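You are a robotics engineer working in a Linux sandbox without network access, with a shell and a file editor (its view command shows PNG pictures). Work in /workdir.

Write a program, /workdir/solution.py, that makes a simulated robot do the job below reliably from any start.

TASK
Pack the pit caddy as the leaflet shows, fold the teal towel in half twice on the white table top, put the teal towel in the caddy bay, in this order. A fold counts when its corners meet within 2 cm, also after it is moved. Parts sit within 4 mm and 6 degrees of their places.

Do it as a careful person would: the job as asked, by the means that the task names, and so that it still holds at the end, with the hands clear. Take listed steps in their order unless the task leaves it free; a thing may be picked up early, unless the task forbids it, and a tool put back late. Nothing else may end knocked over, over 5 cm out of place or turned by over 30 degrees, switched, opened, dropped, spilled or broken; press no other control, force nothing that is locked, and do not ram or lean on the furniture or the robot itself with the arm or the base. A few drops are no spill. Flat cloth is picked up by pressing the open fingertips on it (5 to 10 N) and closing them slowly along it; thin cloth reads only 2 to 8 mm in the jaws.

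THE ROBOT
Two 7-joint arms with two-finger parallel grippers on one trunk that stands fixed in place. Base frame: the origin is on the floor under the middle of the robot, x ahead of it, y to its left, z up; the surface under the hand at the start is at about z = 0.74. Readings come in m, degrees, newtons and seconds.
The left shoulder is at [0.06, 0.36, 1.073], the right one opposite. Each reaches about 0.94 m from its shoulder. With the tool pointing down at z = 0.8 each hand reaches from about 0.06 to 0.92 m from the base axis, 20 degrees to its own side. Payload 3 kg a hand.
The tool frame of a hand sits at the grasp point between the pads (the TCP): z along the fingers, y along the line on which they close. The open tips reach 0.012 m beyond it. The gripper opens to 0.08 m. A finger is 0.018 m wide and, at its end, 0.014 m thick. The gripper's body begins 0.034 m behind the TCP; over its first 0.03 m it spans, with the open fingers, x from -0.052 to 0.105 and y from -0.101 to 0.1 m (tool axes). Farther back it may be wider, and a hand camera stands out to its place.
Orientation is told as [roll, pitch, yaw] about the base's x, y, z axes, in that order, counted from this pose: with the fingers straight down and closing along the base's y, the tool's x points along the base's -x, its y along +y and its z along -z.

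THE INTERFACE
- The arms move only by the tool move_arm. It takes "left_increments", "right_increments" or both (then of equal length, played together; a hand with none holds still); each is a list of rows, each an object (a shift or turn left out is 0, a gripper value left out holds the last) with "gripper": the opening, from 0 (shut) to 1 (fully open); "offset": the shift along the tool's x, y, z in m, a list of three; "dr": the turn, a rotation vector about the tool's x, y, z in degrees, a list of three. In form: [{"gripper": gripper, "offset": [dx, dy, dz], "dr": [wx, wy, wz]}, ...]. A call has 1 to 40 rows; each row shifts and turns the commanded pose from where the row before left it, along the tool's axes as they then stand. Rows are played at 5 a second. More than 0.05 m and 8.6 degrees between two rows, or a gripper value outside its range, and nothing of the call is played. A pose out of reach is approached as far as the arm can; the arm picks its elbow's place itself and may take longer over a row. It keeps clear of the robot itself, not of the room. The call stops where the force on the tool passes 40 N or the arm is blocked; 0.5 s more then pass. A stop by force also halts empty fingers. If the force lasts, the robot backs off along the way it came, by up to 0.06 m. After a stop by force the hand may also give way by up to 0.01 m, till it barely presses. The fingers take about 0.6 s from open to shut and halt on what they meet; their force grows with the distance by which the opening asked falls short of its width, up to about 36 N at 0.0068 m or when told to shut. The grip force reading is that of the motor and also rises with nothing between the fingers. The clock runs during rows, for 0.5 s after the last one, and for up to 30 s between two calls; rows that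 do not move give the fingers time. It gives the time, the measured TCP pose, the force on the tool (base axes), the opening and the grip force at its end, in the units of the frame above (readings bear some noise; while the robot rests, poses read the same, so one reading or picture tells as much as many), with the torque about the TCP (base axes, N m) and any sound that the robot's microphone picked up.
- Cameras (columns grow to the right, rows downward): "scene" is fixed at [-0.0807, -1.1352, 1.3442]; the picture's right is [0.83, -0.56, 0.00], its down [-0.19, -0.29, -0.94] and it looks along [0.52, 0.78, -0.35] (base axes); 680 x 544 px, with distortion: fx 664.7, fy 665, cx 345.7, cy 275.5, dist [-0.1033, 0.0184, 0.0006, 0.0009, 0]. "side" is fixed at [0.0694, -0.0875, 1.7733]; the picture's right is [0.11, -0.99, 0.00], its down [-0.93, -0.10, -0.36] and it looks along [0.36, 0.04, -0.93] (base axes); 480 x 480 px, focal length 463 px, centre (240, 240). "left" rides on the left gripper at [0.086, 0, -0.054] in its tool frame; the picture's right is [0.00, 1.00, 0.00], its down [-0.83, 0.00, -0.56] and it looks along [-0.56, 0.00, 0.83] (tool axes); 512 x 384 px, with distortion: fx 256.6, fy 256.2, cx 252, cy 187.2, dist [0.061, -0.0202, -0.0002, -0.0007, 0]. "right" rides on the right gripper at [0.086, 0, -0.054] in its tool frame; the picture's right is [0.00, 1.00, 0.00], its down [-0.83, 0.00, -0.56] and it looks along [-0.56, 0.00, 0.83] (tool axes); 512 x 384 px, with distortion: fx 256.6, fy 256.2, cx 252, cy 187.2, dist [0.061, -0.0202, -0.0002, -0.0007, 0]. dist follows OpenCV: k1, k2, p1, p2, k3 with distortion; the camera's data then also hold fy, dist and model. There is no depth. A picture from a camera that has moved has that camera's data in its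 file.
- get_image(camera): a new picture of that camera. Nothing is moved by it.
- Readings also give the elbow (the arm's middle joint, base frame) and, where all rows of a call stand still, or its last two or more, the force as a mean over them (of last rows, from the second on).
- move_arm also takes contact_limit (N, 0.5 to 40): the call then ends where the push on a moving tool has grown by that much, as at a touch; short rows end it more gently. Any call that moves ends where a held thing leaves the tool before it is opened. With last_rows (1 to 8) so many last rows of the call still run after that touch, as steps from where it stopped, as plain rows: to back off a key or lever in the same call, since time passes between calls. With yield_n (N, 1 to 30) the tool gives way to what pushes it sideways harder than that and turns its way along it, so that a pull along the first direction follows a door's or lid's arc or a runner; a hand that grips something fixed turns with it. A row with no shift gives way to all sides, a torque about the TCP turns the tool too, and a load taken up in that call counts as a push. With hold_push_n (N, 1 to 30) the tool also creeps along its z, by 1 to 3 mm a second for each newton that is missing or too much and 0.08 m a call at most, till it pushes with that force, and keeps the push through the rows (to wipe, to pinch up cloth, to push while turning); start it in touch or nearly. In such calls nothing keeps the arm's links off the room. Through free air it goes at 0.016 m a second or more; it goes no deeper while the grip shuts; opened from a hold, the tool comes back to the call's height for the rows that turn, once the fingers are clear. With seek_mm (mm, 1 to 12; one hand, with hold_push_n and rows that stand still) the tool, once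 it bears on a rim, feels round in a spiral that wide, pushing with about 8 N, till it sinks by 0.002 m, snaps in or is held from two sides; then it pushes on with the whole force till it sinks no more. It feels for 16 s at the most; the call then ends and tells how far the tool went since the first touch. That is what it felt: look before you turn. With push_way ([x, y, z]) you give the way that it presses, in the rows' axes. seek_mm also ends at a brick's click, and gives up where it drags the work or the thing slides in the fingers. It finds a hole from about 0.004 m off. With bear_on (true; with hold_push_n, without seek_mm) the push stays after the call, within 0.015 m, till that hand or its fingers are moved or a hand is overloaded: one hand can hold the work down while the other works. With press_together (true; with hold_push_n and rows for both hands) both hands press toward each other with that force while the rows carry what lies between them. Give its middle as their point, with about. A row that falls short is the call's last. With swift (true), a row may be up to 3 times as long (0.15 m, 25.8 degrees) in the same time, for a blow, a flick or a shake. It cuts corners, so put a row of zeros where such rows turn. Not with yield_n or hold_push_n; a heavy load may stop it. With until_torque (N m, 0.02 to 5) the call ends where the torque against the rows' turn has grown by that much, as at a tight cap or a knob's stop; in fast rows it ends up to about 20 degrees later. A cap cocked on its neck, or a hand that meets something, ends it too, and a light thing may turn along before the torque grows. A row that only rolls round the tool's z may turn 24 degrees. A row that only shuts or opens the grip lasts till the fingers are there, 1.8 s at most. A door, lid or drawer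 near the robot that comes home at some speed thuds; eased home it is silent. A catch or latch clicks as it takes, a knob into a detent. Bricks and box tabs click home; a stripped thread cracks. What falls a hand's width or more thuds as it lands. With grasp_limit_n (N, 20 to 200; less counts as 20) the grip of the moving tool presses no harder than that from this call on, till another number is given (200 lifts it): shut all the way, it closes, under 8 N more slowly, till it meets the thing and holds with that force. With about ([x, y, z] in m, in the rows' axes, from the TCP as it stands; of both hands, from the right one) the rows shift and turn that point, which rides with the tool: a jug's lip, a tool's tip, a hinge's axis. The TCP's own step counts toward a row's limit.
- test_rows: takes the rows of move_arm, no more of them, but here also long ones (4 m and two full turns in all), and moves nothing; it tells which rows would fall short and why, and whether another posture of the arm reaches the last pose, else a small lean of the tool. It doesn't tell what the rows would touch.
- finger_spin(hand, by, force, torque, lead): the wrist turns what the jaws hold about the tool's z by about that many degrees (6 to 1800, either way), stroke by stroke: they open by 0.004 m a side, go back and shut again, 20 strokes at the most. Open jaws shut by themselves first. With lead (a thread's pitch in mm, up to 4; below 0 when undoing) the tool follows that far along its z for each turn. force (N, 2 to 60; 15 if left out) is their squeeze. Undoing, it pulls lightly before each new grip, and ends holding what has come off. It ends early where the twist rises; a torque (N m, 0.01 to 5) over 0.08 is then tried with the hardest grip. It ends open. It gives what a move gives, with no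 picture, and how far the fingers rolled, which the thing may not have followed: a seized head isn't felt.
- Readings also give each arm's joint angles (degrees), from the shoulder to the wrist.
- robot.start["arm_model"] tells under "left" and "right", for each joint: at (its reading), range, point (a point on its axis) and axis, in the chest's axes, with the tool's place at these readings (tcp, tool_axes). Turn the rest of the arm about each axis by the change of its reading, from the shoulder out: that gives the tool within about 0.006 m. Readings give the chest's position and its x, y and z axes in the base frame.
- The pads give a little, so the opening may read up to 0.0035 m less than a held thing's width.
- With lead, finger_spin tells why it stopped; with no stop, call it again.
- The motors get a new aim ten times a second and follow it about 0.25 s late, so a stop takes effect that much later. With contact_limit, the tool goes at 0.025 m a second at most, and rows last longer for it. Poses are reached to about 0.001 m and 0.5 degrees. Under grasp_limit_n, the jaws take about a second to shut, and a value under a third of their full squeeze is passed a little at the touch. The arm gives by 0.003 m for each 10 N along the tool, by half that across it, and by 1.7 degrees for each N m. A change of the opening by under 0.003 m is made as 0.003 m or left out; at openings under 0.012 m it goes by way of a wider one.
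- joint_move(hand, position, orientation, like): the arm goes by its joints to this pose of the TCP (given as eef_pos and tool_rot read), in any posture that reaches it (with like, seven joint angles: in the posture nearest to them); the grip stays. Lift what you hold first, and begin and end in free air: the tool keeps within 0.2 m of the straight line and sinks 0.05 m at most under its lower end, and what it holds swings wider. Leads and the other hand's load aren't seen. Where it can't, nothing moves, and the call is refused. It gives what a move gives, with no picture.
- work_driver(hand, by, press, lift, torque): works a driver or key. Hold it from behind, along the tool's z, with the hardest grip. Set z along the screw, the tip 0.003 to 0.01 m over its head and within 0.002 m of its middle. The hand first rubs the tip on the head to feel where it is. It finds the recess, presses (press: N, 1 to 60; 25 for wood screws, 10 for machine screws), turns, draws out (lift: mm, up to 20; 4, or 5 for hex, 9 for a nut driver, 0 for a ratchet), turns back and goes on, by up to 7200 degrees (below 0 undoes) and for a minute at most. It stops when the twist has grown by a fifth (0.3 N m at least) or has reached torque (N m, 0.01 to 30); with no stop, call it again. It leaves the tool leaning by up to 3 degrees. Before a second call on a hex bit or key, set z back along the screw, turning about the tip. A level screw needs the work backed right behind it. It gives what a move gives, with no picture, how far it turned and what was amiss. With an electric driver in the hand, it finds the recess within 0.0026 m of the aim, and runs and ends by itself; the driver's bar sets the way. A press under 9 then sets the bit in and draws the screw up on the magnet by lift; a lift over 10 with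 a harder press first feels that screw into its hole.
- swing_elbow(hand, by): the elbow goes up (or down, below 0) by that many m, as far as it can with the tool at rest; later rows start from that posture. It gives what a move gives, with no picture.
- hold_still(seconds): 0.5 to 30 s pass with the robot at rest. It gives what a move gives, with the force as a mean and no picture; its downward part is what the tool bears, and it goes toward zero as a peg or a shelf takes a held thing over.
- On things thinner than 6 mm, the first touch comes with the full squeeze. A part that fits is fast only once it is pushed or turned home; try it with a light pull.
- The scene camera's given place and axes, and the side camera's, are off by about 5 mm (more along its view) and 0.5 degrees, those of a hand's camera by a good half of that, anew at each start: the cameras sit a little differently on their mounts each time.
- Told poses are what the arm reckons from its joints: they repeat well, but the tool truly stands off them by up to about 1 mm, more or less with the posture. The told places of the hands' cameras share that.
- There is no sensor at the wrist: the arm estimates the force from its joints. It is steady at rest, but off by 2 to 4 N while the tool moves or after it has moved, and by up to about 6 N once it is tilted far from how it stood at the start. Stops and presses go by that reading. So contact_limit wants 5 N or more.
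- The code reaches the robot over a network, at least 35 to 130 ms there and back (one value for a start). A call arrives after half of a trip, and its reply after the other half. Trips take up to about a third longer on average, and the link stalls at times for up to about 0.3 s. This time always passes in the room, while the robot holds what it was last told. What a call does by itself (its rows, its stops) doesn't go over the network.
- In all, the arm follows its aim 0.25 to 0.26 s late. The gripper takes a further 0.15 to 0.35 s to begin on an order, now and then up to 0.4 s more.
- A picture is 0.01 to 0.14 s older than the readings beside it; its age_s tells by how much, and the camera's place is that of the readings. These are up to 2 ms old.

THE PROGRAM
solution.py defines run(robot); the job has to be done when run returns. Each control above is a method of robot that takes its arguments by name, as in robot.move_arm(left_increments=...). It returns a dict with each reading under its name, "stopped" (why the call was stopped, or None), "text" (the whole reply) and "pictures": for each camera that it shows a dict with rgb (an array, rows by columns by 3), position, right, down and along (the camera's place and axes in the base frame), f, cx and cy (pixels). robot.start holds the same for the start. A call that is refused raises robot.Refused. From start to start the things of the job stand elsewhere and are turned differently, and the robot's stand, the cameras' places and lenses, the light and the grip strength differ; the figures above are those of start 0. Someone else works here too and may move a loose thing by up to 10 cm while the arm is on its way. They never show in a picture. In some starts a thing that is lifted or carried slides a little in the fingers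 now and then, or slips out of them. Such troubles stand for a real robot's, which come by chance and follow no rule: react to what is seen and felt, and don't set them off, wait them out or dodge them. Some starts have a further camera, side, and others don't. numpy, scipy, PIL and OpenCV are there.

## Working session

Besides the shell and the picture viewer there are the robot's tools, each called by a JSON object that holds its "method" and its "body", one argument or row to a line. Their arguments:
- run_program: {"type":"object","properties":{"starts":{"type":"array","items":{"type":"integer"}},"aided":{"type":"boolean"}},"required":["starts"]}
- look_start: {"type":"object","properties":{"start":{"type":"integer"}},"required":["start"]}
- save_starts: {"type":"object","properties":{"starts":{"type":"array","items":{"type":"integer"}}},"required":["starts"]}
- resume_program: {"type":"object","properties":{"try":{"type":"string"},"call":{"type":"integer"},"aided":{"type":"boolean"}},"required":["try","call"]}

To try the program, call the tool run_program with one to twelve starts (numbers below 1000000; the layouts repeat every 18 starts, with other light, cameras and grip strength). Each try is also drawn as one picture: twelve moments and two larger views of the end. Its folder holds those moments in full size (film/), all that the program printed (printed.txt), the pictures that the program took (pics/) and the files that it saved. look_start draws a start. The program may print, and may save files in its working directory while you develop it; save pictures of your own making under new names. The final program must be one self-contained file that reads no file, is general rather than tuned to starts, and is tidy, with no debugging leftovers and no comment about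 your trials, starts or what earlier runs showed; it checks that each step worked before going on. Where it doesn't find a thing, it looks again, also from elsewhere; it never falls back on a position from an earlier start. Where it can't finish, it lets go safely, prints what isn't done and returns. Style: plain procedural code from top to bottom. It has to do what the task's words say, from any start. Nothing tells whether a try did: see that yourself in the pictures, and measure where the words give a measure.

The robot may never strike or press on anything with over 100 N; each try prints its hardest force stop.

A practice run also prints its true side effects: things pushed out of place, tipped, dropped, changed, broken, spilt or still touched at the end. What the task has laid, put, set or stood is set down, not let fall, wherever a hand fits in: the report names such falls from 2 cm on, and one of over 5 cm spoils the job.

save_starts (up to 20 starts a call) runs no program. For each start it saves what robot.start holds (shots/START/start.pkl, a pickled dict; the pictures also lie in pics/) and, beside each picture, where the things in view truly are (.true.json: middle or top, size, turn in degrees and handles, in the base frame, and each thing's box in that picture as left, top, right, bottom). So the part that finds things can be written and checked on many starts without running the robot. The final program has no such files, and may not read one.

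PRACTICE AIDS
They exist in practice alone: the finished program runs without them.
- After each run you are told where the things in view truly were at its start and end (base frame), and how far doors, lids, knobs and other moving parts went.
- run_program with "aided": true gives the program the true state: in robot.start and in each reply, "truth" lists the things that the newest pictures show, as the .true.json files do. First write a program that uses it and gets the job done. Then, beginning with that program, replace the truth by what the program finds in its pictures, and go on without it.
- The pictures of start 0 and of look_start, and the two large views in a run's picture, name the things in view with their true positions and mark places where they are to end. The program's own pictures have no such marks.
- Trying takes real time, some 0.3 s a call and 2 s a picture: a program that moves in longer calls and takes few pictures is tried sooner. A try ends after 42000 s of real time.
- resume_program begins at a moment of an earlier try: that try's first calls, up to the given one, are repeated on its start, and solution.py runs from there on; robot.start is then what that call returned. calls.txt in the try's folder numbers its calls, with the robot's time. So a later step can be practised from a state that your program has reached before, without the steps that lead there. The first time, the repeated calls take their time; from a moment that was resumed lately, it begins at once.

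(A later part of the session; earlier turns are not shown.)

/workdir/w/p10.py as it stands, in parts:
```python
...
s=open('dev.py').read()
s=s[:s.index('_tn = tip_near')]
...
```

```bash
cd /workdir; cat src/h_towel_see.py
```

```text
# ---------------------------------------------------------------- seeing the towel

TOWEL_LONG, TOWEL_SHORT = 0.389, 0.275
OUTLINE_GAP = 0.002
MOST_RISE, MOST_SHADE_STEP = 0.0172, 0.075


def plan_view(views, name, low, high, gap, height=0.002):
    """A layer as seen from above on a level: one map for each view, NaN where it doesn't show."""
    xs, ys = np.arange(low[0], high[0], gap), np.arange(low[1], high[1], gap)
    cells = lattice(xs, ys, [state["table"] + height])
    return np.array([sample(layer(view, name), project(view, cells)).reshape(len(xs), len(ys)) for view in views])


def towel_outline(views, low, high, gap=0.001, height=0.002):
    """The outline of the teal patch that the views agree on, counterclockwise; or None."""
    teal = np.nan_to_num(np.fmin.reduce(plan_view(views, "teal", low, high, gap, height)))
    teal = cv2.morphologyEx(cv2.GaussianBlur(teal, (0, 0), 0.8), cv2.MORPH_CLOSE, np.ones((5, 5), np.uint8))
    patches, _ = cv2.findContours(np.uint8(teal > 0.45), cv2.RETR_EXTERNAL, cv2.CHAIN_APPROX_NONE)
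    patch = max(patches, key=cv2.contourArea, default=None)
    if patch is None or cv2.contourArea(patch) * gap ** 2 < 0.001:
        return None
    line = ndimage.gaussian_filter1d(patch[:, 0, ::-1] * gap + np.asarray(low)[:2], 1.5, axis=0, mode="wrap")
    line = line[::int(np.sign(area_of(line)))]
    along = np.r_[0, np.cumsum(length(np.diff(line, axis=0)))]
    return np.c_[tuple(np.interp(np.arange(0, along[-1], OUTLINE_GAP), along, line[:, k]) for k in (0, 1))]


def area_of(outline):
    return np.sum(outline[:, 0] * np.roll(outline[:, 1], -1) - outline[:, 1] * np.roll(outline[:, 0], -1)) / 2


def left_of(way):
    return np.asarray(way)[..., ::-1] * [-1, 1]


def straight_run(points):
    """The line along which these points set out: a point on it, its way, and how far they keep to it."""
    for count in range(8, min(len(points), 30), 2):
        middle = points[2:count].mean(axis=0)
        way = unit((points[2:count] - middle).T @ np.arange(count - 2))
        if count > 8 and np.abs((points[2:count] - middle) @ left_of(way)).max() > 0.0015:
            break
        run = middle, way, count * OUTLINE_GAP
    return run


def flatness(views, tip, inward):
    """How evenly the cloth is shaded behind a corner, from 0 (in folds) to 1 (flat)."""
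    reach, aside = lattice(span(0.012, 0.065, 0.003), span(-25, 25, 5)).T
    points = np.c_[tip + reach[:, None] * direction(heading(inward) + aside), 0 * reach + state["table"] + 0.002]
    shades = [np.log(sample(cv2.GaussianBlur(layer(view, "bright"), (0, 0), 1), project(view, points)) + 0.001)
              for view in views]
    return ramp(np.mean([shade.std() for shade in shades if np.isfinite(shade).all()] or 1), 0.12, 0.06)


def corners_of(outline, views):
    """The outline's pointed places, each with the odds of its being a corner of the towel, the likeliest first."""
    tiny, sharp, pointed, wide = (wrap(heading(np.roll(outline, -reach, axis=0) - outline)
                                       - heading(outline - np.roll(outline, reach, axis=0))) for reach in (4, 8, 20, 40))
    ahead = (outline - outline.mean(axis=0)) @ state["way"]
    odds = np.exp(1.3 * ramp(tiny, 20, 70) + 1.4 * ramp(pointed, 30, 120) + 0.011 * wide
                  + 28 * area_of(outline) - 6 * ahead - 3.6) * np.where(ahead > 0.02, 0.05 ** bool(state["folds"]), 1)
    corners = []
    for index in np.flatnonzero((sharp > 25) & (sharp == ndimage.maximum_filter1d(sharp, 21, mode="wrap"))):
        onward = np.roll(outline, -index, axis=0)
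        (a, way_a, run_a), (b, way_b, run_b) = straight_run(onward), straight_run(np.roll(onward[::-1], 1, axis=0))
        angle = (heading(way_b) - heading(way_a)) % 360
        tip = a + way_a * np.linalg.lstsq(np.c_[way_a, -way_b], b - a, rcond=None)[0][0]
        inward = direction(heading(way_a) + angle / 2)
        square = (np.exp(-((angle - 92) / 18) ** 2) * ramp(length(outline - tip).min(), 0.008, 0.004)
                  * (0.4 + 0.3 * ramp(run_a, 0.016, 0.05) + 0.3 * ramp(run_b, 0.016, 0.05))) > 0.25
        if not square:
            tip, inward = onward[0], left_of(unit(onward[12] - onward[-12]))
        corners.append({"tip": tip, "inward": inward, "square": square, "score": odds[index] / (1 + odds[index]),
                        "flat": flatness(views, tip, inward) > 0.4 and state["folds"] < 2})
    return sorted(corners, key=lambda corner: -corner["score"])


def rectangle_of(outline):
    """The four corners of the outline's straight sides, counterclockwise from a long side; and its worst stray."""
    corners = cv2.boxPoints(cv2.minAreaRect(np.float32(outline))).astype(float)
    corners = corners[::int(np.sign(area_of(corners)))]
    if length(corners[1] - corners[0]) < length(corners[2] - corners[1]):
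        corners = np.roll(corners, 1, axis=0)
    for _ in range(3):
        normals = left_of(unit(np.roll(corners, -1, axis=0) - corners))
        off = dot(outline[:, None] - corners, normals)
        side = off.argmin(axis=1)
        lines = [cv2.fitLine(np.float32(outline[side == k] * 1000), cv2.DIST_HUBER, 0, 0.01, 0.01).ravel()
                 for k in range(4) if np.sum(side == k) > 5]
        if len(lines) < 4:
            break
        corners = np.array([a[2:] + a[:2] * np.linalg.lstsq(np.c_[a[:2], -b[:2]], b[2:] - a[2:], rcond=None)[0][0]
                            for a, b in zip(np.roll(lines, 1, axis=0), lines)], float) / 1000
    missing = length(outline[:, None] - corners).min(axis=0).max()
    return corners, max(np.abs(off.min(axis=1)).max(), missing * 0.7)


def free_hems(outline, way):
    """The long hems that lie straight at their full length, each as its two ends, counterclockwise.

    A side that was held may be folded in, so only the one that trailed along this way counts,
    unless the towel shows its full width. The corners themselves may be curled.
    """
    corners, hems = rectangle_of(outline)[0], []
    for first, second in (corners[:2], corners[2:]):
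        ahead = unit(second - first)
        along, depth = (outline - first) @ ahead, (outline - first) @ left_of(ahead)
        flanks = [along[(depth > 0.03) & (depth < 0.09) & (side * (along - TOWEL_LONG / 2) > 0)] for side in (-1, 1)]
        if min(map(len, flanks)) < 20 or max(map(np.ptp, flanks)) > 0.02:
            continue
        start, end = map(np.median, flanks)
        base = depth[(depth < 0.1) & (along > start + 0.045) & (along < end - 0.045)]
        tucked = TOWEL_SHORT - np.median(depth[depth > 0.16].tolist() or 0)
        if (abs(end - start - TOWEL_LONG) < 0.018 and len(base) and np.abs(base).max() < 0.013
                and -0.02 < tucked < (0.1 if left_of(ahead) @ way > 0.7 else 0.022)):
            hems.append(first + np.outer([start, end], ahead))
    return hems


def lies_flat(outline, hem, way):
    """Whether the towel lies flat from this hem to beyond its middle, with both corners of the hem showing."""
    ahead = unit(hem[1] - hem[0])
    along, depth = (outline - hem.mean(axis=0)) @ ahead, (outline - hem[0]) @ left_of(ahead)
    flanks = np.abs(along[(depth > 0.02) & (depth < TOWEL_SHORT / 2 + 0.025)]) - length(hem[1] - hem[0]) / 2
    tucked = TOWEL_SHORT - np.median(depth[depth > 0.16])
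    return (np.abs(flanks).max() < 0.015 and length(outline[:, None] - hem).min(axis=0).max() < 0.015
            and tucked < (0.068 if left_of(ahead) @ way > 0.7 else 0.008))


def hem_corners(outline, hem):
    """The hem's ends as corners to scoop it up by, moved a little along it to where it isn't curled."""
    ahead = unit(hem[1] - hem[0])
    along = (outline[np.abs((outline - hem[0]) @ left_of(ahead)) < 0.008] - hem[0]) @ ahead
    tips = hem[0] + np.outer(np.clip([along.min(), along.max()], 0, length(hem[1] - hem[0])), ahead)
    return [{"tip": tip, "inward": unit(left_of(ahead) + side * ahead), "square": True, "flat": True, "score": 2.0}
            for tip, end, side in zip(tips, hem, (1, -1)) if length(tip - end) < 0.016]


def loop_of(outline, way, along, across, ragged):
    """The middle and the outward way of the folded side that led along this way; None unless the fold is neat.

    Neat is a rectangle of about this size along that side and across it. If the corners of the
    layers don't meet, one layer stands out and the rectangle is too large or too ragged.
    """
    corners, stray = rectangle_of(outline)
    sides = np.roll(corners, -1, axis=0) - corners
    lead = (-left_of(unit(sides)) @ way).argmax()
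    excess = length(np.roll(sides, -lead, axis=0)) - [along, across] * 2
    if stray > ragged or excess.max() > 0.010 or excess.min() < -0.021:
        return None
    outward = unit(-left_of(sides[lead] - sides[lead - 2]))
    return corners.mean(axis=0) + outward * ((corners[lead] + sides[lead] / 2 - corners.mean(axis=0)) @ outward), outward


def rise_at(view, outline, tip):
    """How high the cloth stands at this corner, judged by how much it hides from a camera that looks over it."""
    outward = left_of(unit(np.roll(outline, 4, axis=0) - np.roll(outline, -4, axis=0)))
    slant = dot(outline - view["at"][:2], outward) / (view["at"][2] - state["table"])
    spots = outline[(slant > 0.45) & (length(outline - outline[length(outline - tip).argmin()]) < 0.0095)]
    columns = [project(view, lattice([x], [y], state["table"] + np.arange(0, 0.04, 0.0005))) for x, y in spots]
    return 0.0005 * max((np.sum(sample(layer(view, "teal"), column) > 0.45) for column in columns), default=0)


def shade_step(view, outline, tip):
    """The sharpest step in shade behind this corner; the edge of a layer that is turned over makes one."""
    spots = tip + lattice(*[np.arange(-90, 91) * 0.001] * 2).reshape(181, 181, 2)
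    cloth = cv2.fillPoly(np.zeros((181, 181), np.uint8), [np.int32((outline - tip)[:, ::-1] * 1000 + 90.5)], 1)
    bright = sample(layer(view, "bright"), project(view, np.insert(spots, 2, state["table"] + 0.004, axis=2)))
    steps = np.nan_to_num(ndimage.gaussian_gradient_magnitude(np.log(bright + 0.001), 1.6))
    return steps[(ndimage.distance_transform_edt(cloth) > 10) & (length(spots - tip) < 0.08)].max(initial=0)


def neat_corner(views, outline, tip):
    """Whether the layers lie low and smooth on each other at this corner of the folded towel."""
    slanting = max(views, key=lambda view: length(view["at"][:2] - tip) / (view["at"][2] - state["table"]))
    return (rise_at(slanting, outline, tip) < MOST_RISE + ground_at(tip)
            and max(shade_step(view, outline, tip) for view in views) < MOST_SHADE_STEP)


def edge_near(view, spot, outward):
    """The towel's edge where it is expected at this spot, as seen from near; None if it isn't there."""
    steps = np.arange(-0.025, 0.0251, 0.0005)
    spots = spot + steps[:, None, None] * outward + span(-0.015, 0.015, 0.003)[:, None] * left_of(outward)
    points = np.dstack([spots, np.full(spots.shape[:2], state["table"] + 0.003)])
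    teal = np.nan_to_num(sample(layer(view, "teal"), project(view, points))) > 0.45
    if teal[:20].mean() < 0.7 or teal[-20:].mean() > 0.3:
        return None
    return spot + outward * np.median(steps[-1 - teal[::-1].argmax(axis=0)])


def work_area():
    """The low and high corner of the part of the table where the towel is looked for."""
    x, y = state["walls"] - ROOM
    return np.array([state.get("front", x - 0.30), y - 0.95]), np.array([x + 0.48, y + 0.2])


def centre_of(outline):
    return (outline.min(axis=0) + outline.max(axis=0)) / 2


def front_edge(views):
    """Where the white table top begins."""
    x, y = state["walls"] - ROOM
    white = np.nan_to_num(plan_view(views, "white", [x - 0.3, y - 0.65], [x, y - 0.2], 0.002)).max(axis=0)
    return x - 0.294 + 0.002 * np.flatnonzero(white.mean(axis=1) < 0.3).max(initial=0)


def chart_table(robot):
    """Notes where the towel and the other heap of cloth lie, and how much room each spot of the table has."""
    x, y = state["walls"] - ROOM
    spots = (("right", 0.0, -0.88, 20), ("right", 0.1, -0.5, 5), ("left", 0.0, -0.3, 20))
    views = [look_from(robot, hand, np.array([x + ahead, y + aside, state["table"] + 0.36, 0, pitch, 0]))
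             for hand, ahead, aside, pitch in spots]
    state.setdefault("front", front_edge(views))
    low, high = work_area()
    outline = towel_outline(views, low, high)
    if outline is None:
        raise Unfinished("the towel was not found, so it is not folded and not in the bay")
    state["towel"] = centre_of(outline)
    cells = lattice(np.arange(low[0], high[0], 0.01), np.arange(low[1], high[1], 0.01), [state["table"]])
    state["heaps"] = {"shirt": heap_cloud(views, "yellow", cells[cells[:, 1] < y - 0.25], 0.10)}
    bare = np.nan_to_num([plan_view(views, name, low, high, 0.01) for name in ("white", "teal")]).max(axis=(0, 1))
    bare = ndimage.binary_closing(np.pad(bare > 0.4, 2), iterations=2)
    to_rim = ndimage.distance_transform_edt(bare)[2:-2, 2:-2] * 0.01 - 0.02
    to_things = cKDTree(obstacles()[:, :2]).query(cells[:, :2])[0].reshape(to_rim.shape)
    state["room"] = np.minimum(2 * to_rim, to_things)


def room_at(spots):
    return np.nan_to_num(sample(state["room"].T, (spots[..., :2] - work_area()[0]) / 0.01))


def stand_back(robot):
    """Takes the hands up and away from each other, and raises the elbows."""
    aims = state["aim"]
    apart = min(aims["left"][1] - aims["right"][1] - 0.34, 0)
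    ways = {hand: [roomy(hand, np.r_[aims[hand][0], aims[hand][1] + share * apart * (hand == "right"),
                                     max(aims[hand][2], state["table"] + height), aims[hand][3:]])
                   for share, height in ((0.3, 0.16), (1, SAFE_HEIGHT))] for hand in HANDS}
    if move(robot, ways):
        for hand in HANDS[::-1] * 2:
            go(robot, hand, ways[hand][1], step=0.02)
    for hand in HANDS:
        note(robot.swing_elbow(hand=hand, by=0.2))
    unwind(robot)


def see_towel(robot):
    """Looks at the towel from two sides; returns the views and its outline."""
    def vantage():
        return np.clip(state["towel"], [0.45, -0.4], [0.6, 0.15])

    for _ in range(3):
        stand_back(robot)
        x, y = vantage()
        poses = {hand: roomy(hand, [x - 0.09 * side, y + 0.145 * side, state["table"] + 0.36, 0, -3, -90 * side])
                 for hand, side in SIDE.items()}
        if move(robot, abreast(poses), opening=0.08):
            park(robot)
        views = [look(robot, hand) for hand in HANDS]
        outline = towel_outline(views, *work_area())
        if outline is None:
            chart_table(robot)
            continue
        state["towel"] = centre_of(outline)
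        if abs(vantage()[1] - y) < max(0.26 - np.ptp(outline[:, 1]) / 2, 0.035):
            break
    if outline is None:
        raise Unfinished("the towel was not found, so it is not folded and not in the bay")
    return views, outline
```

```bash
cd /workdir; awk '/^def smooth_corner/,/^def fold_along/' w/src_bak_101/j_fold.py | head -90; grep -n "smooth" w/src_bak_101/*.py
```

```text
w/src_bak_101/i_towel.py:386:def smooth_corner(robot, tip, outward, reach=0.07):
w/src_bak_101/j_fold.py:161:def smooth_towel(robot, outline, corners):
w/src_bak_101/j_fold.py:171:            missed += not smooth_corner(robot, tips[k], unit(sides[k - 1] - sides[k]), np.clip(2 * lacks[k] + 0.018, 0.07, 0.13))
w/src_bak_101/j_fold.py:186:            outline, corners, tucked = smooth_towel(robot, outline, corners)
w/src_bak_101/j_fold.py:251:def smooth_packet(robot, loop, outward):
w/src_bak_101/j_fold.py:254:    smooth_corner(robot, loop - PACKET[1] * outward + PACKET[0] / 2 * aside, unit(aside - outward), 0.08)
w/src_bak_101/j_fold.py:268:    lined_up = smooth = False
w/src_bak_101/j_fold.py:274:        packet = loop_of(outline, state["way"], *PACKET[:2], PACKET[2] + 0.003 * (in_bay and not smooth or not lined_up))
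w/src_bak_101/j_fold.py:275:        if packet is None or in_bay and smooth:
w/src_bak_101/j_fold.py:278:            smooth_packet(robot, *packet)
w/src_bak_101/j_fold.py:279:        smooth = in_bay
```

```bash
cd /workdir/w; cat seq.py; python3 seq.py 103; python3 seq.py 102; python3 seq.py 101
```

```text
import sys,re,glob,numpy as np
def arr(s): return np.array([float(x) for x in re.findall(r'-?\d+\.?\d*(?:e-?\d+)?',s)])
for d in sorted(sum((glob.glob('/workdir/runs/%s*'%a) for a in sys.argv[1:]),[])):
    out=[];tc=None;last=None
    for l in open(d+'/log.txt'):
        w=l.split()
        if len(w)<3: continue
        if w[2]=='TRUE':
            tc=arr(l[l.index('['):l.index(']')]).reshape(4,3)
            if last=='F':
                out[-1]+='(%d,%d)'%tuple(1000*np.linalg.norm(tc[[0,2]]-tc[[1,3]],axis=1)); last=None
        elif w[2]=='HANG':
            m=re.search(r'\[\[(.*?)\], ([\d.]+)',l); n=len(m[1].split(',')) if m[1] else 0
            if out and out[-1]=='l': out[-1]='%d'%(100*float(m[2])) if n==2 else 'one' if n else 'lost'
        elif w[2]=='>' and w[3]=='lift_towel': out.append('l')
        elif w[2]=='>' and w[3]=='fold_along': out.append('F'); last='F'
        elif w[2]=='fold_along' and 'False' in l: out[-1]='f!'; last=None
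        elif w[2]=='>' and w[3]=='fold_across': out.append('X')
        elif w[2]=='>' and w[3]=='smooth_towel': out.append('S')
        elif w[2]=='smooth_corner': out[-1]+={'True':'+','False':'-','None':'?'}[w[4]]
        elif w[2]=='free_hems' and l.count('[[')>0 and not(out and out[-1][0]=='S'): out.append('h')
        elif w[2]=='fold_across' and 'False' in l: out[-1]='x!'
        elif w[2]=='RIDGE': out[-1]+='%s[%s]'%(w[3][0],','.join('%.1f'%(1000*x) for x in arr(w[5])[::1 if w[3]=='left' else -1]))
        elif w[2]=='>' and w[3]=='give_up': out.append('giveup')
        elif w[2]=='GAP': out.append('%s%s'%(w[3][0].upper(),w[4]))
        elif w[2]=='draw_packet' and 'False' in l: out.append('d!')
        elif w[2]=='neat_corner' and 'False' in l: out[-1]+='n'
        elif w[2]=='DONE': out.append('DONE')
        elif w[2]=='STOWED': out.append('|')
    print(d[-11:],' '.join(out))
103_start70 one 13 31 32 29 21 22 h 35 h F(2,8)n 36 h F(5,7) Xr[3.9,5.1] T10 T12n | 15 38 h 32 h 33 h 35 h 34 h 35 h F(20,20)n 38 h 35 h F(39,39) 37 h F(10,14) 39 h 20 28 36 h 36 h 19 36 h 14 31 39 30 36 21 33 35 37 22 28 21 27 one 34 32 h f! 36 h 35 h F(38,19)n 36 21 32 h 36 h 36 h 37 h 34 h 32 h f! 36 h F(30,29)n 35 22 36 h 37 h 40 h 23 h F(12,17)n 37 one
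103_start80 18 20 22 34 h 30 h f! 36 h f! 33 h F(34,43) 35 h F(5,8) 37 37 h 34 h F(6,12) Xr[3.1,4.3] T19 T19 B13 | DONE
103_start81 26 33 33 h 34 h F(5,2) Xl[3.9,5.0] T16 T9 B7 | DONE
103_start82 32 22 one 43 29 21 32 32 35 l h 36 h F(20,5)n 37 h F(24,4)n 38 36 29 31 34 34 h 36 h 36 h 34 h 36 h l 32 h 36 h 35 h 33 h 37 h 33 h 35 h F(49,9) Xr[3.3,79.9] giveup 36 35 36 40 43 40 41 42 42 15 20 28 31 l 27 41 39 19 38 30 32 24 16 32 h F(17,17)n 36 34 44 43 21 32 h f! l h f! 34 h 34 h F(29,40)n 32
103_start83 
103_start84 one 27 32 43 14 36 33 33 h 35 h F(10,34) Xl[3.3,4.4] T36 T35n | 17 22 32 33 h 36 h 38 h F(16,32) 37 35 36 37 33 h F(7,27)n 36 h F(10,28)n 35 39 h 36 h F(7,14) Xl[4.1,4.4] T39 T37 B13 | DONE
103_start85 one 40 22 28 h F(6,7) Xl[2.9,3.6] giveup 19 one 34 35 h 35 h F(29,23)n 36 17 33 h 35 h 35 h F(32,35)n 45 23 22 25 one 37 32 h F(19,19)n 39 37 h 34 h 38 h F(22,9) Xr[4.3,45.1] giveup 37 38 34 one 34 37 h F(52,4) Xl[3.1,12.0] T188 | 16 38 26 21 41 45 45 19 32 36 h 35 h F(33,18)n l 37 h F(13,6) Xr[3.6,4.8] T22 T22 B21 | DONE
103_start86 one 37 19 20 35 h F(6,5) Xl[4.2,4.7] T15 T15 B10 | DONE
102_start70 
102_start71 one 12 29 32 h F(4,14) Xr[4.0,4.7] giveup 18 26 33 one 29 28 33 13 27 23 27 33 32 h 30 h F(24,12) 37 h F(8,9) Xl[4.0,4.7] T26 | 13 33 h 27 h 32 h 30 h F
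102_start72 one 39 45 35 h F(5,15) Xl[5.1,5.1] T19 T18 P18 B10 | DONE
102_start73 31 28 30 27 39 22 34 one 44 25 20 31 29 28 28 one 24 38 45 23 31 27 28 h 28 33 h 27 32 h 31 h 34 h F
102_start74 one 20 21 one 36 34 h F(4,4) Xl[4.2,4.4] giveup 15 giveup one 29 39 42 27 35 28 34 h 30 h F(22,28) 36 36 34 35 35 h 31 h F(23,30) 35 l 38 35
102_start75 one 24 16 34 h F(7,11) Xl[3.2,4.2] T22 T13 B14 | DONE
102_start76 one 42 23 35 40 23 42 22 30 31 32 h F(12,27) Xr[3.4,4.7] giveup 16 18 30 39 22 40 33 34 h 30 h 32 h 31 h 35 h 30 h 29 29 h 35 h F
102_start77 one one 33 h 23 33 24 32 26 30 20 28 23 30 25 31 27 one 34 40 22 35 l h 27 32 31 32 h 35 h 33 h F(43,13) 37
102_start78 25 15 27 34 h F(14,31) Xr[4.4,4.8] T23 T24 P21 B22 P22 | l l l l l l l l l l l l l l l l l l l l l l l l
102_start79 
101_start62 26 38 21 S++++ F(4,11) x! 36 35 35 36 34 S++++++++ 35 S++++++++++ 37 S++++ 34 S++++ 33 S+++ F(6,19) Xl[3.3,4.6] T21+ d! T19 | 13 30 38 41 19 S++++ 37 S+++++++ 37 S+++ 35 S++++ 36 S++++ 36 S+++ F
101_start63 27 25 S++++ l S++++ one 38 20 S++ 35 S+++ F(37,3) Xl[4.9,13.8] giveup one 19 22 S++++ 32 S++++ 35 S++++ 33 S++++++++ 34 S++++ 30 S++++ 33 S++++ 35 S++++ 35 h 34 S++++ 35 S+++ F(21,10) Xr[3.8,4.9] T19+ T14 B12+ B13 | DONE
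101_start64 one 27 31 S++++ 31 31 20 16 S++++ F(77,7) Xr[0.0,44.9] giveup 35 S+++ 34 S++++ 35 S++++ 34 S++++ 35 S++++ 35 S++++ 35 S+++ F(13,4) Xl[0.0,44.9] giveup 36 45 18 S+++++ 33 S++++ F(1,12) Xr[0.0,44.9] giveup 37 40
101_start65 one 14 18 19 24 S++++ 32 S+++ 34 S++++ 35 S++++ F(2,12) Xl[3.0,4.2] T19+ T22 | 16 37 17 37 S++++ F(4,8) Xr[2.6,4.7] T18+ T17 | one 44 40 17 31 S++++ 30 S++++ F(9,17) Xr[2.3,3.2] T63 | 14 one
101_start66 one l 21 27 one 23 21 22 S++++ 31 S++++++++ 33 S++++ 34 S++++ 35 S++++ 34 h 29 S++++ 35 S+++++ 34 S++++++ 36 S++++ 36 S+++ F(4,7) Xl[4.9,4.6] T17+ T16 B13+ B14 | DONE
101_start67 one 29 20 38 h 25 S++++++++ 36 S++++ 32 S++++ 33 S+++++++ 34 S++++ 35 S+++++ 34 S++++ 36 S+++++++ 31 S++++ 35 h 32 S++++ 26 h 32 S+++-+++ 34 S++++ F(24,20) Xl[3.5,4.8] T37+ T35 B63+ T24 | one one 40 one 33 35
101_start68 one 28 34 S++++ 35 S++++ F(43,40) Xr[0.0,80.0] giveup 37 38 S+++ F(19,11) Xr[3.1,79.4] giveup 35 37 32 S+++ 39 S+++ F(40,39) Xl[3.4,4.3] T55+ d! T59+ d! T60 | 14 30 S+++++ 27 S++++ 37 S++++ 38 S++++ 35 S++++ 37 S++++ 35 S++++++++ 35 S+++++++ 33
101_start69 34 30 32 32 43 39 17 38 S++++ 31 S++++ 37 h 32 S++++ 36 S+++ 35 S++++ 34 S++++++++++++ 30 h 37 S++++ 37 S++++ 33 S+++ F(9,9) Xl[3.0,4.3] T21 | 13 28 S++++++++ 33 S++++ 35 S++++ 26 S+++++-+ 36
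```

```bash
cd /workdir; awk '$1>=800 && $1<=850' runs/103_start82/log.txt | cut -c1-150; sed -n '800,850p' runs/103_start82/calls.txt | cut -c1-100
```

```text
 800 1391.6  nip  {left:[  0.5007  -0.0024   0.7539   0.     -15.     -24.0408]} -> True {left:0.002,right:0.0449} 
 802 1393.0   move None [] [r, [ 0.6413 -0.2297  0.759 ], [0.  1.9 2.2], 0.0449]
 803 1394.7   move None [] [r, [ 0.6419 -0.2296  0.7564], [-0.2  1.2  5.4], 0.002, [-0.12 -0.04  0.1 ], [  0.  -14.9  94.8]]
 804 1400.1  nip  {right:[  0.6413  -0.229    0.7539   0.     -15.      94.9283]} -> True {left:0.002,right:0.002} 
 808 1406.5   STOP stopped in row 18 (right hand): touch; the commanded pose now lies on the row's line, as far along as the tool got [] [l, [0.4811 0
 809 1411.5  pull_taut  0.46 -> 0.3614 
 809 1411.5  HANG [[left, right], 0.3614] {left:0.002,right:0.002}
 809 1411.5 lift_towel -> [[left, right], 0.3614, -1] 
 809 1411.5 > lay_flat  [left, right] 0.3614 -1
 810 1411.5   in_reach -> True 
 813 1418.7  reach_lay -> {left:[[  0.351   -0.1604   0.9889   0.     -15.     -30.    ]
 816 1428.6 lay_flat -> None 
 818 1430.6 SWING stand_back left [0.044, 0.288, 1.391] [0.0651, 0.3142, 1.396] [-14. -15.  53. 138.  15.  37.  -2.] [  6. -11.  33. 138.   5.  36.   
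 819 1432.0 SWING stand_back right [0.2769, -0.3611, 1.317] [0.2769, -0.3611, 1.317] [  -5.   27.   14.   89.  -16.   56. -136.] [  -5.   27.   14.   
 823 1436.8 TRUE [ 0.453 -0.035  0.741  0.452  0.037  0.748  0.711 -0.22   0.741  0.789 -0.188  0.741] [0.072 0.365 0.084 0.369 0.317 0.405]
 825 1438.3 SWING stand_back left [0.1181, 0.305, 1.39] [0.1181, 0.305, 1.39] [ 12.  -1.  30. 115.   3.  63. -48.] [ 12.  -1.  30. 115.   3.  63. -48.
 826 1439.2 SWING stand_back right [0.172, -0.365, 1.38] [0.172, -0.365, 1.38] [ -8.   6.   8. 107.   2.  67. -92.] [ -8.   6.   8. 107.   2.  67. -92
 829 1442.4 TRUE [ 0.453 -0.035  0.741  0.452  0.037  0.748  0.711 -0.22   0.741  0.789 -0.188  0.741] [0.072 0.365 0.084 0.369 0.317 0.405]
 829 1442.4 free_hems -> [] 
 829 1442.4 > lift_towel
 830 1442.4   in_reach -> True 
 830 1442.4  plan_lift -> [{left:{tip:[ 0.4507 -0.035 ],inward:[0.9227 0.3855],square:True,score:0.5971,flat:False},right:{tip:[ 0.7097 -0.2183],inwar
 834 1449.8   move None [] [l, [ 0.4807 -0.0246  0.7592], [ 0.   0.5 -0.2], 0.0449]
 835 1451.4   move None [] [l, [ 0.4814 -0.0253  0.7558], [0.  3.3 6.3], 0.0023, [ 0.01  0.06 -0.05], [  0.  -15.   -2.3]]
 836 1456.5  nip  {left:[  0.4803  -0.0252   0.7539   0.     -15.      -2.3266]} -> True {left:0.0023,right:0.0449} 
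 838 1458.1   move None [] [r, [ 0.7069 -0.1945  0.7591], [-1.4 -0.5  2.7], 0.0449]
 839 1459.7   move None [] [r, [ 0.7075 -0.1949  0.7561], [-1.3  2.2  5.4], 0, [-0.28 -0.26  0.14], [  0.  -15.1 140.2]]
 840 1470.3  nip  {right:[  0.7064  -0.1951   0.7539   0.     -15.     140.2323]} -> False {left:0.0023,right:0} 
 844 1474.1   move None [] [r, [ 0.7064 -0.195   0.7595], [-0.5  1.5  2. ], 0.0449]
 845 1475.7   move None [] [r, [ 0.7064 -0.195   0.7571], [-2.8  2.1  5.9], 0.001, [-0.27 -0.37  0.  ], [  0.  -14.8 140.1]]
 846 1482.0  nip  {right:[  0.7064  -0.1951   0.7539   0.     -15.     140.2323]} -> True {left:0.0023,right:0.001} 
 850 1488.8   STOP stopped in row 6 (right hand): touch; the commanded pose now lies on the row's line, as far along as the tool got [] [l, [0.4797 0.
800 1391.6 s move_arm
801 1393.0 s move_arm
802 1394.7 s move_arm
803 1399.3 s move_arm
804 1400.1 s move_arm
805 1402.8 s move_arm
806 1405.4 s move_arm
807 1406.5 s move_arm
808 1410.7 s move_arm
809 1411.5 s move_arm
810 1412.5 s test_rows
811 1415.2 s move_arm
812 1417.8 s move_arm
813 1418.7 s move_arm
814 1425.1 s move_arm
815 1426.6 s move_arm
816 1428.6 s move_arm
817 1430.6 s move_arm
818 1432.0 s swing_elbow
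819 1432.9 s swing_elbow
820 1435.7 s move_arm
821 1436.8 s move_arm
822 1436.9 s get_image
823 1437.1 s get_image
824 1438.3 s move_arm
825 1439.2 s swing_elbow
826 1440.2 s swing_elbow
827 1442.4 s move_arm
828 1442.5 s get_image
829 1442.6 s get_image
830 1443.1 s test_rows
831 1446.5 s move_arm
832 1448.3 s move_arm
833 1449.8 s move_arm
834 1451.4 s move_arm
835 1455.6 s move_arm
836 1456.5 s move_arm
837 1458.1 s move_arm
838 1459.7 s move_arm
839 1469.5 s move_arm
840 1470.3 s move_arm
841 1471.6 s move_arm
842 1473.0 s move_arm
843 1474.1 s move_arm
844 1475.7 s move_arm
845 1481.1 s move_arm
846 1482.0 s move_arm
847 1484.8 s move_arm
848 1487.6 s move_arm
849 1488.8 s move_arm
850 1490.6 s move_arm
```

```bash
cd /workdir/w; cat see2.py; cat lk.py | head -40; ls ../runs/103_start70/*.png | wc -l; cat > sheet.py <<'EOF'
import sys,glob,cv2,numpy as np,re
d,a,n=sys.argv[1],int(sys.argv[2]),int(sys.argv[3])
fs=sorted(glob.glob('/workdir/runs/%s/s*_see.png'%d),key=lambda f:int(re.search(r'/s(\d+)_',f)[1]))[a:a+n]
ims=[cv2.resize(cv2.imread(f),(310,310),interpolation=cv2.INTER_AREA) for f in fs]
while len(ims)%6: ims.append(ims[0]*0)
cv2.imwrite('a.png',np.vstack([np.hstack(ims[i:i+6]) for i in range(0,len(ims),6)]))
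EOF
python3 sheet.py 103_start70 16 30
```

```text
# montage of all see pictures: see2.py RUN_NN:firstcall:count
import sys,re,cv2,numpy as np
def entries(run):
    return re.split(r'\n(?= *\d+ +\d+\.\d )',open('/workdir/runs/%s/log.txt'%run).read())
def pics(run):
    k=0;out=[];tag=''
    for l in entries(run):
        w=l.split()
        if len(w)<3: continue
        if w[2]=='TRUE': k+=1; out.append([k,int(w[0]),tag]); tag=''
        if w[2]=='HANG': m=re.search(r'\], ([\d.]+)\] (.*)',l); tag='%d %s'%(100*float(m[1]),','.join('%.1f'%(1000*float(x)) for x in re.findall(r':([\d.e-]+)',m[2])))
        if w[2]=='>' and w[3]=='lay_flat': tag+=' f'; fl=float(w[-1])
        if w[2]=='reach_lay' and tag.endswith(' f') and 'None' not in l:
            m=[x for x in re.findall(r'\[([^\[\]]*)\]',l) if len(x.split())==2]; tag+='%+.1f'%(fl*np.sign(float(m[-1].split()[0])))
        if w[2]=='stroke': tag+='s'
    return out
if __name__=='__main__':
    ims=[]
    for a in sys.argv[1:]:
        run,f,c=a.split(':'); run=run.replace('_','_start')
        for k,n,t in [p for p in pics(run) if p[1]>=int(f)][:int(c)]:
            im=cv2.imread('/workdir/runs/%s/s%02d_see.png'%(run,k)); im=cv2.resize(im,None,fx=.7,fy=.7,interpolation=cv2.INTER_AREA); cv2.putText(im,run[-2:]+' '+t,(4,14),0,.5,(0,100,255),2); ims.append(im)
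    while len(ims)%6: ims.append(ims[0]*0)
    cv2.imwrite('a.png',np.vstack([np.hstack(ims[i:i+6]) for i in range(0,len(ims),6)]))
import sys; sys.path.insert(0,'/workdir')
import pickle, numpy as np, cv2
import solution as S
S.log=lambda *a: None
def looks(run):
    import glob; out=[]
    for name in sorted(glob.glob('/workdir/runs/%s/looks*.pkl'%run)):
        f=open(name,'rb')
        while True:
            try: out.append(pickle.load(f))
            except EOFError: break
    return out
def view(L):
    v=S.make_view({**L['pic'],'rgb':cv2.imdecode(L['png'],1)},L['mount']); v['pose']=L['pose']; v['hidden']=S.finger_mask(v,L['pose'],L['width']); return v
def sheet(items,cols,out='/workdir/w/a.png',scale=1):
    ims=[]
    for t,im in items:
        im=cv2.resize(np.ascontiguousarray(im),None,fx=scale,fy=scale,interpolation=cv2.INTER_AREA); cv2.putText(im,t,(4,16),0,.5,(0,255,255),1); ims.append(im)
    while len(ims)%cols: ims.append(ims[0]*0)
    cv2.imwrite(out,np.vstack([np.hstack(ims[i:i+cols]) for i in range(0,len(ims),cols)]))
def bgr(L): return cv2.imdecode(L['png'],1)[:,:,::-1]
76
```

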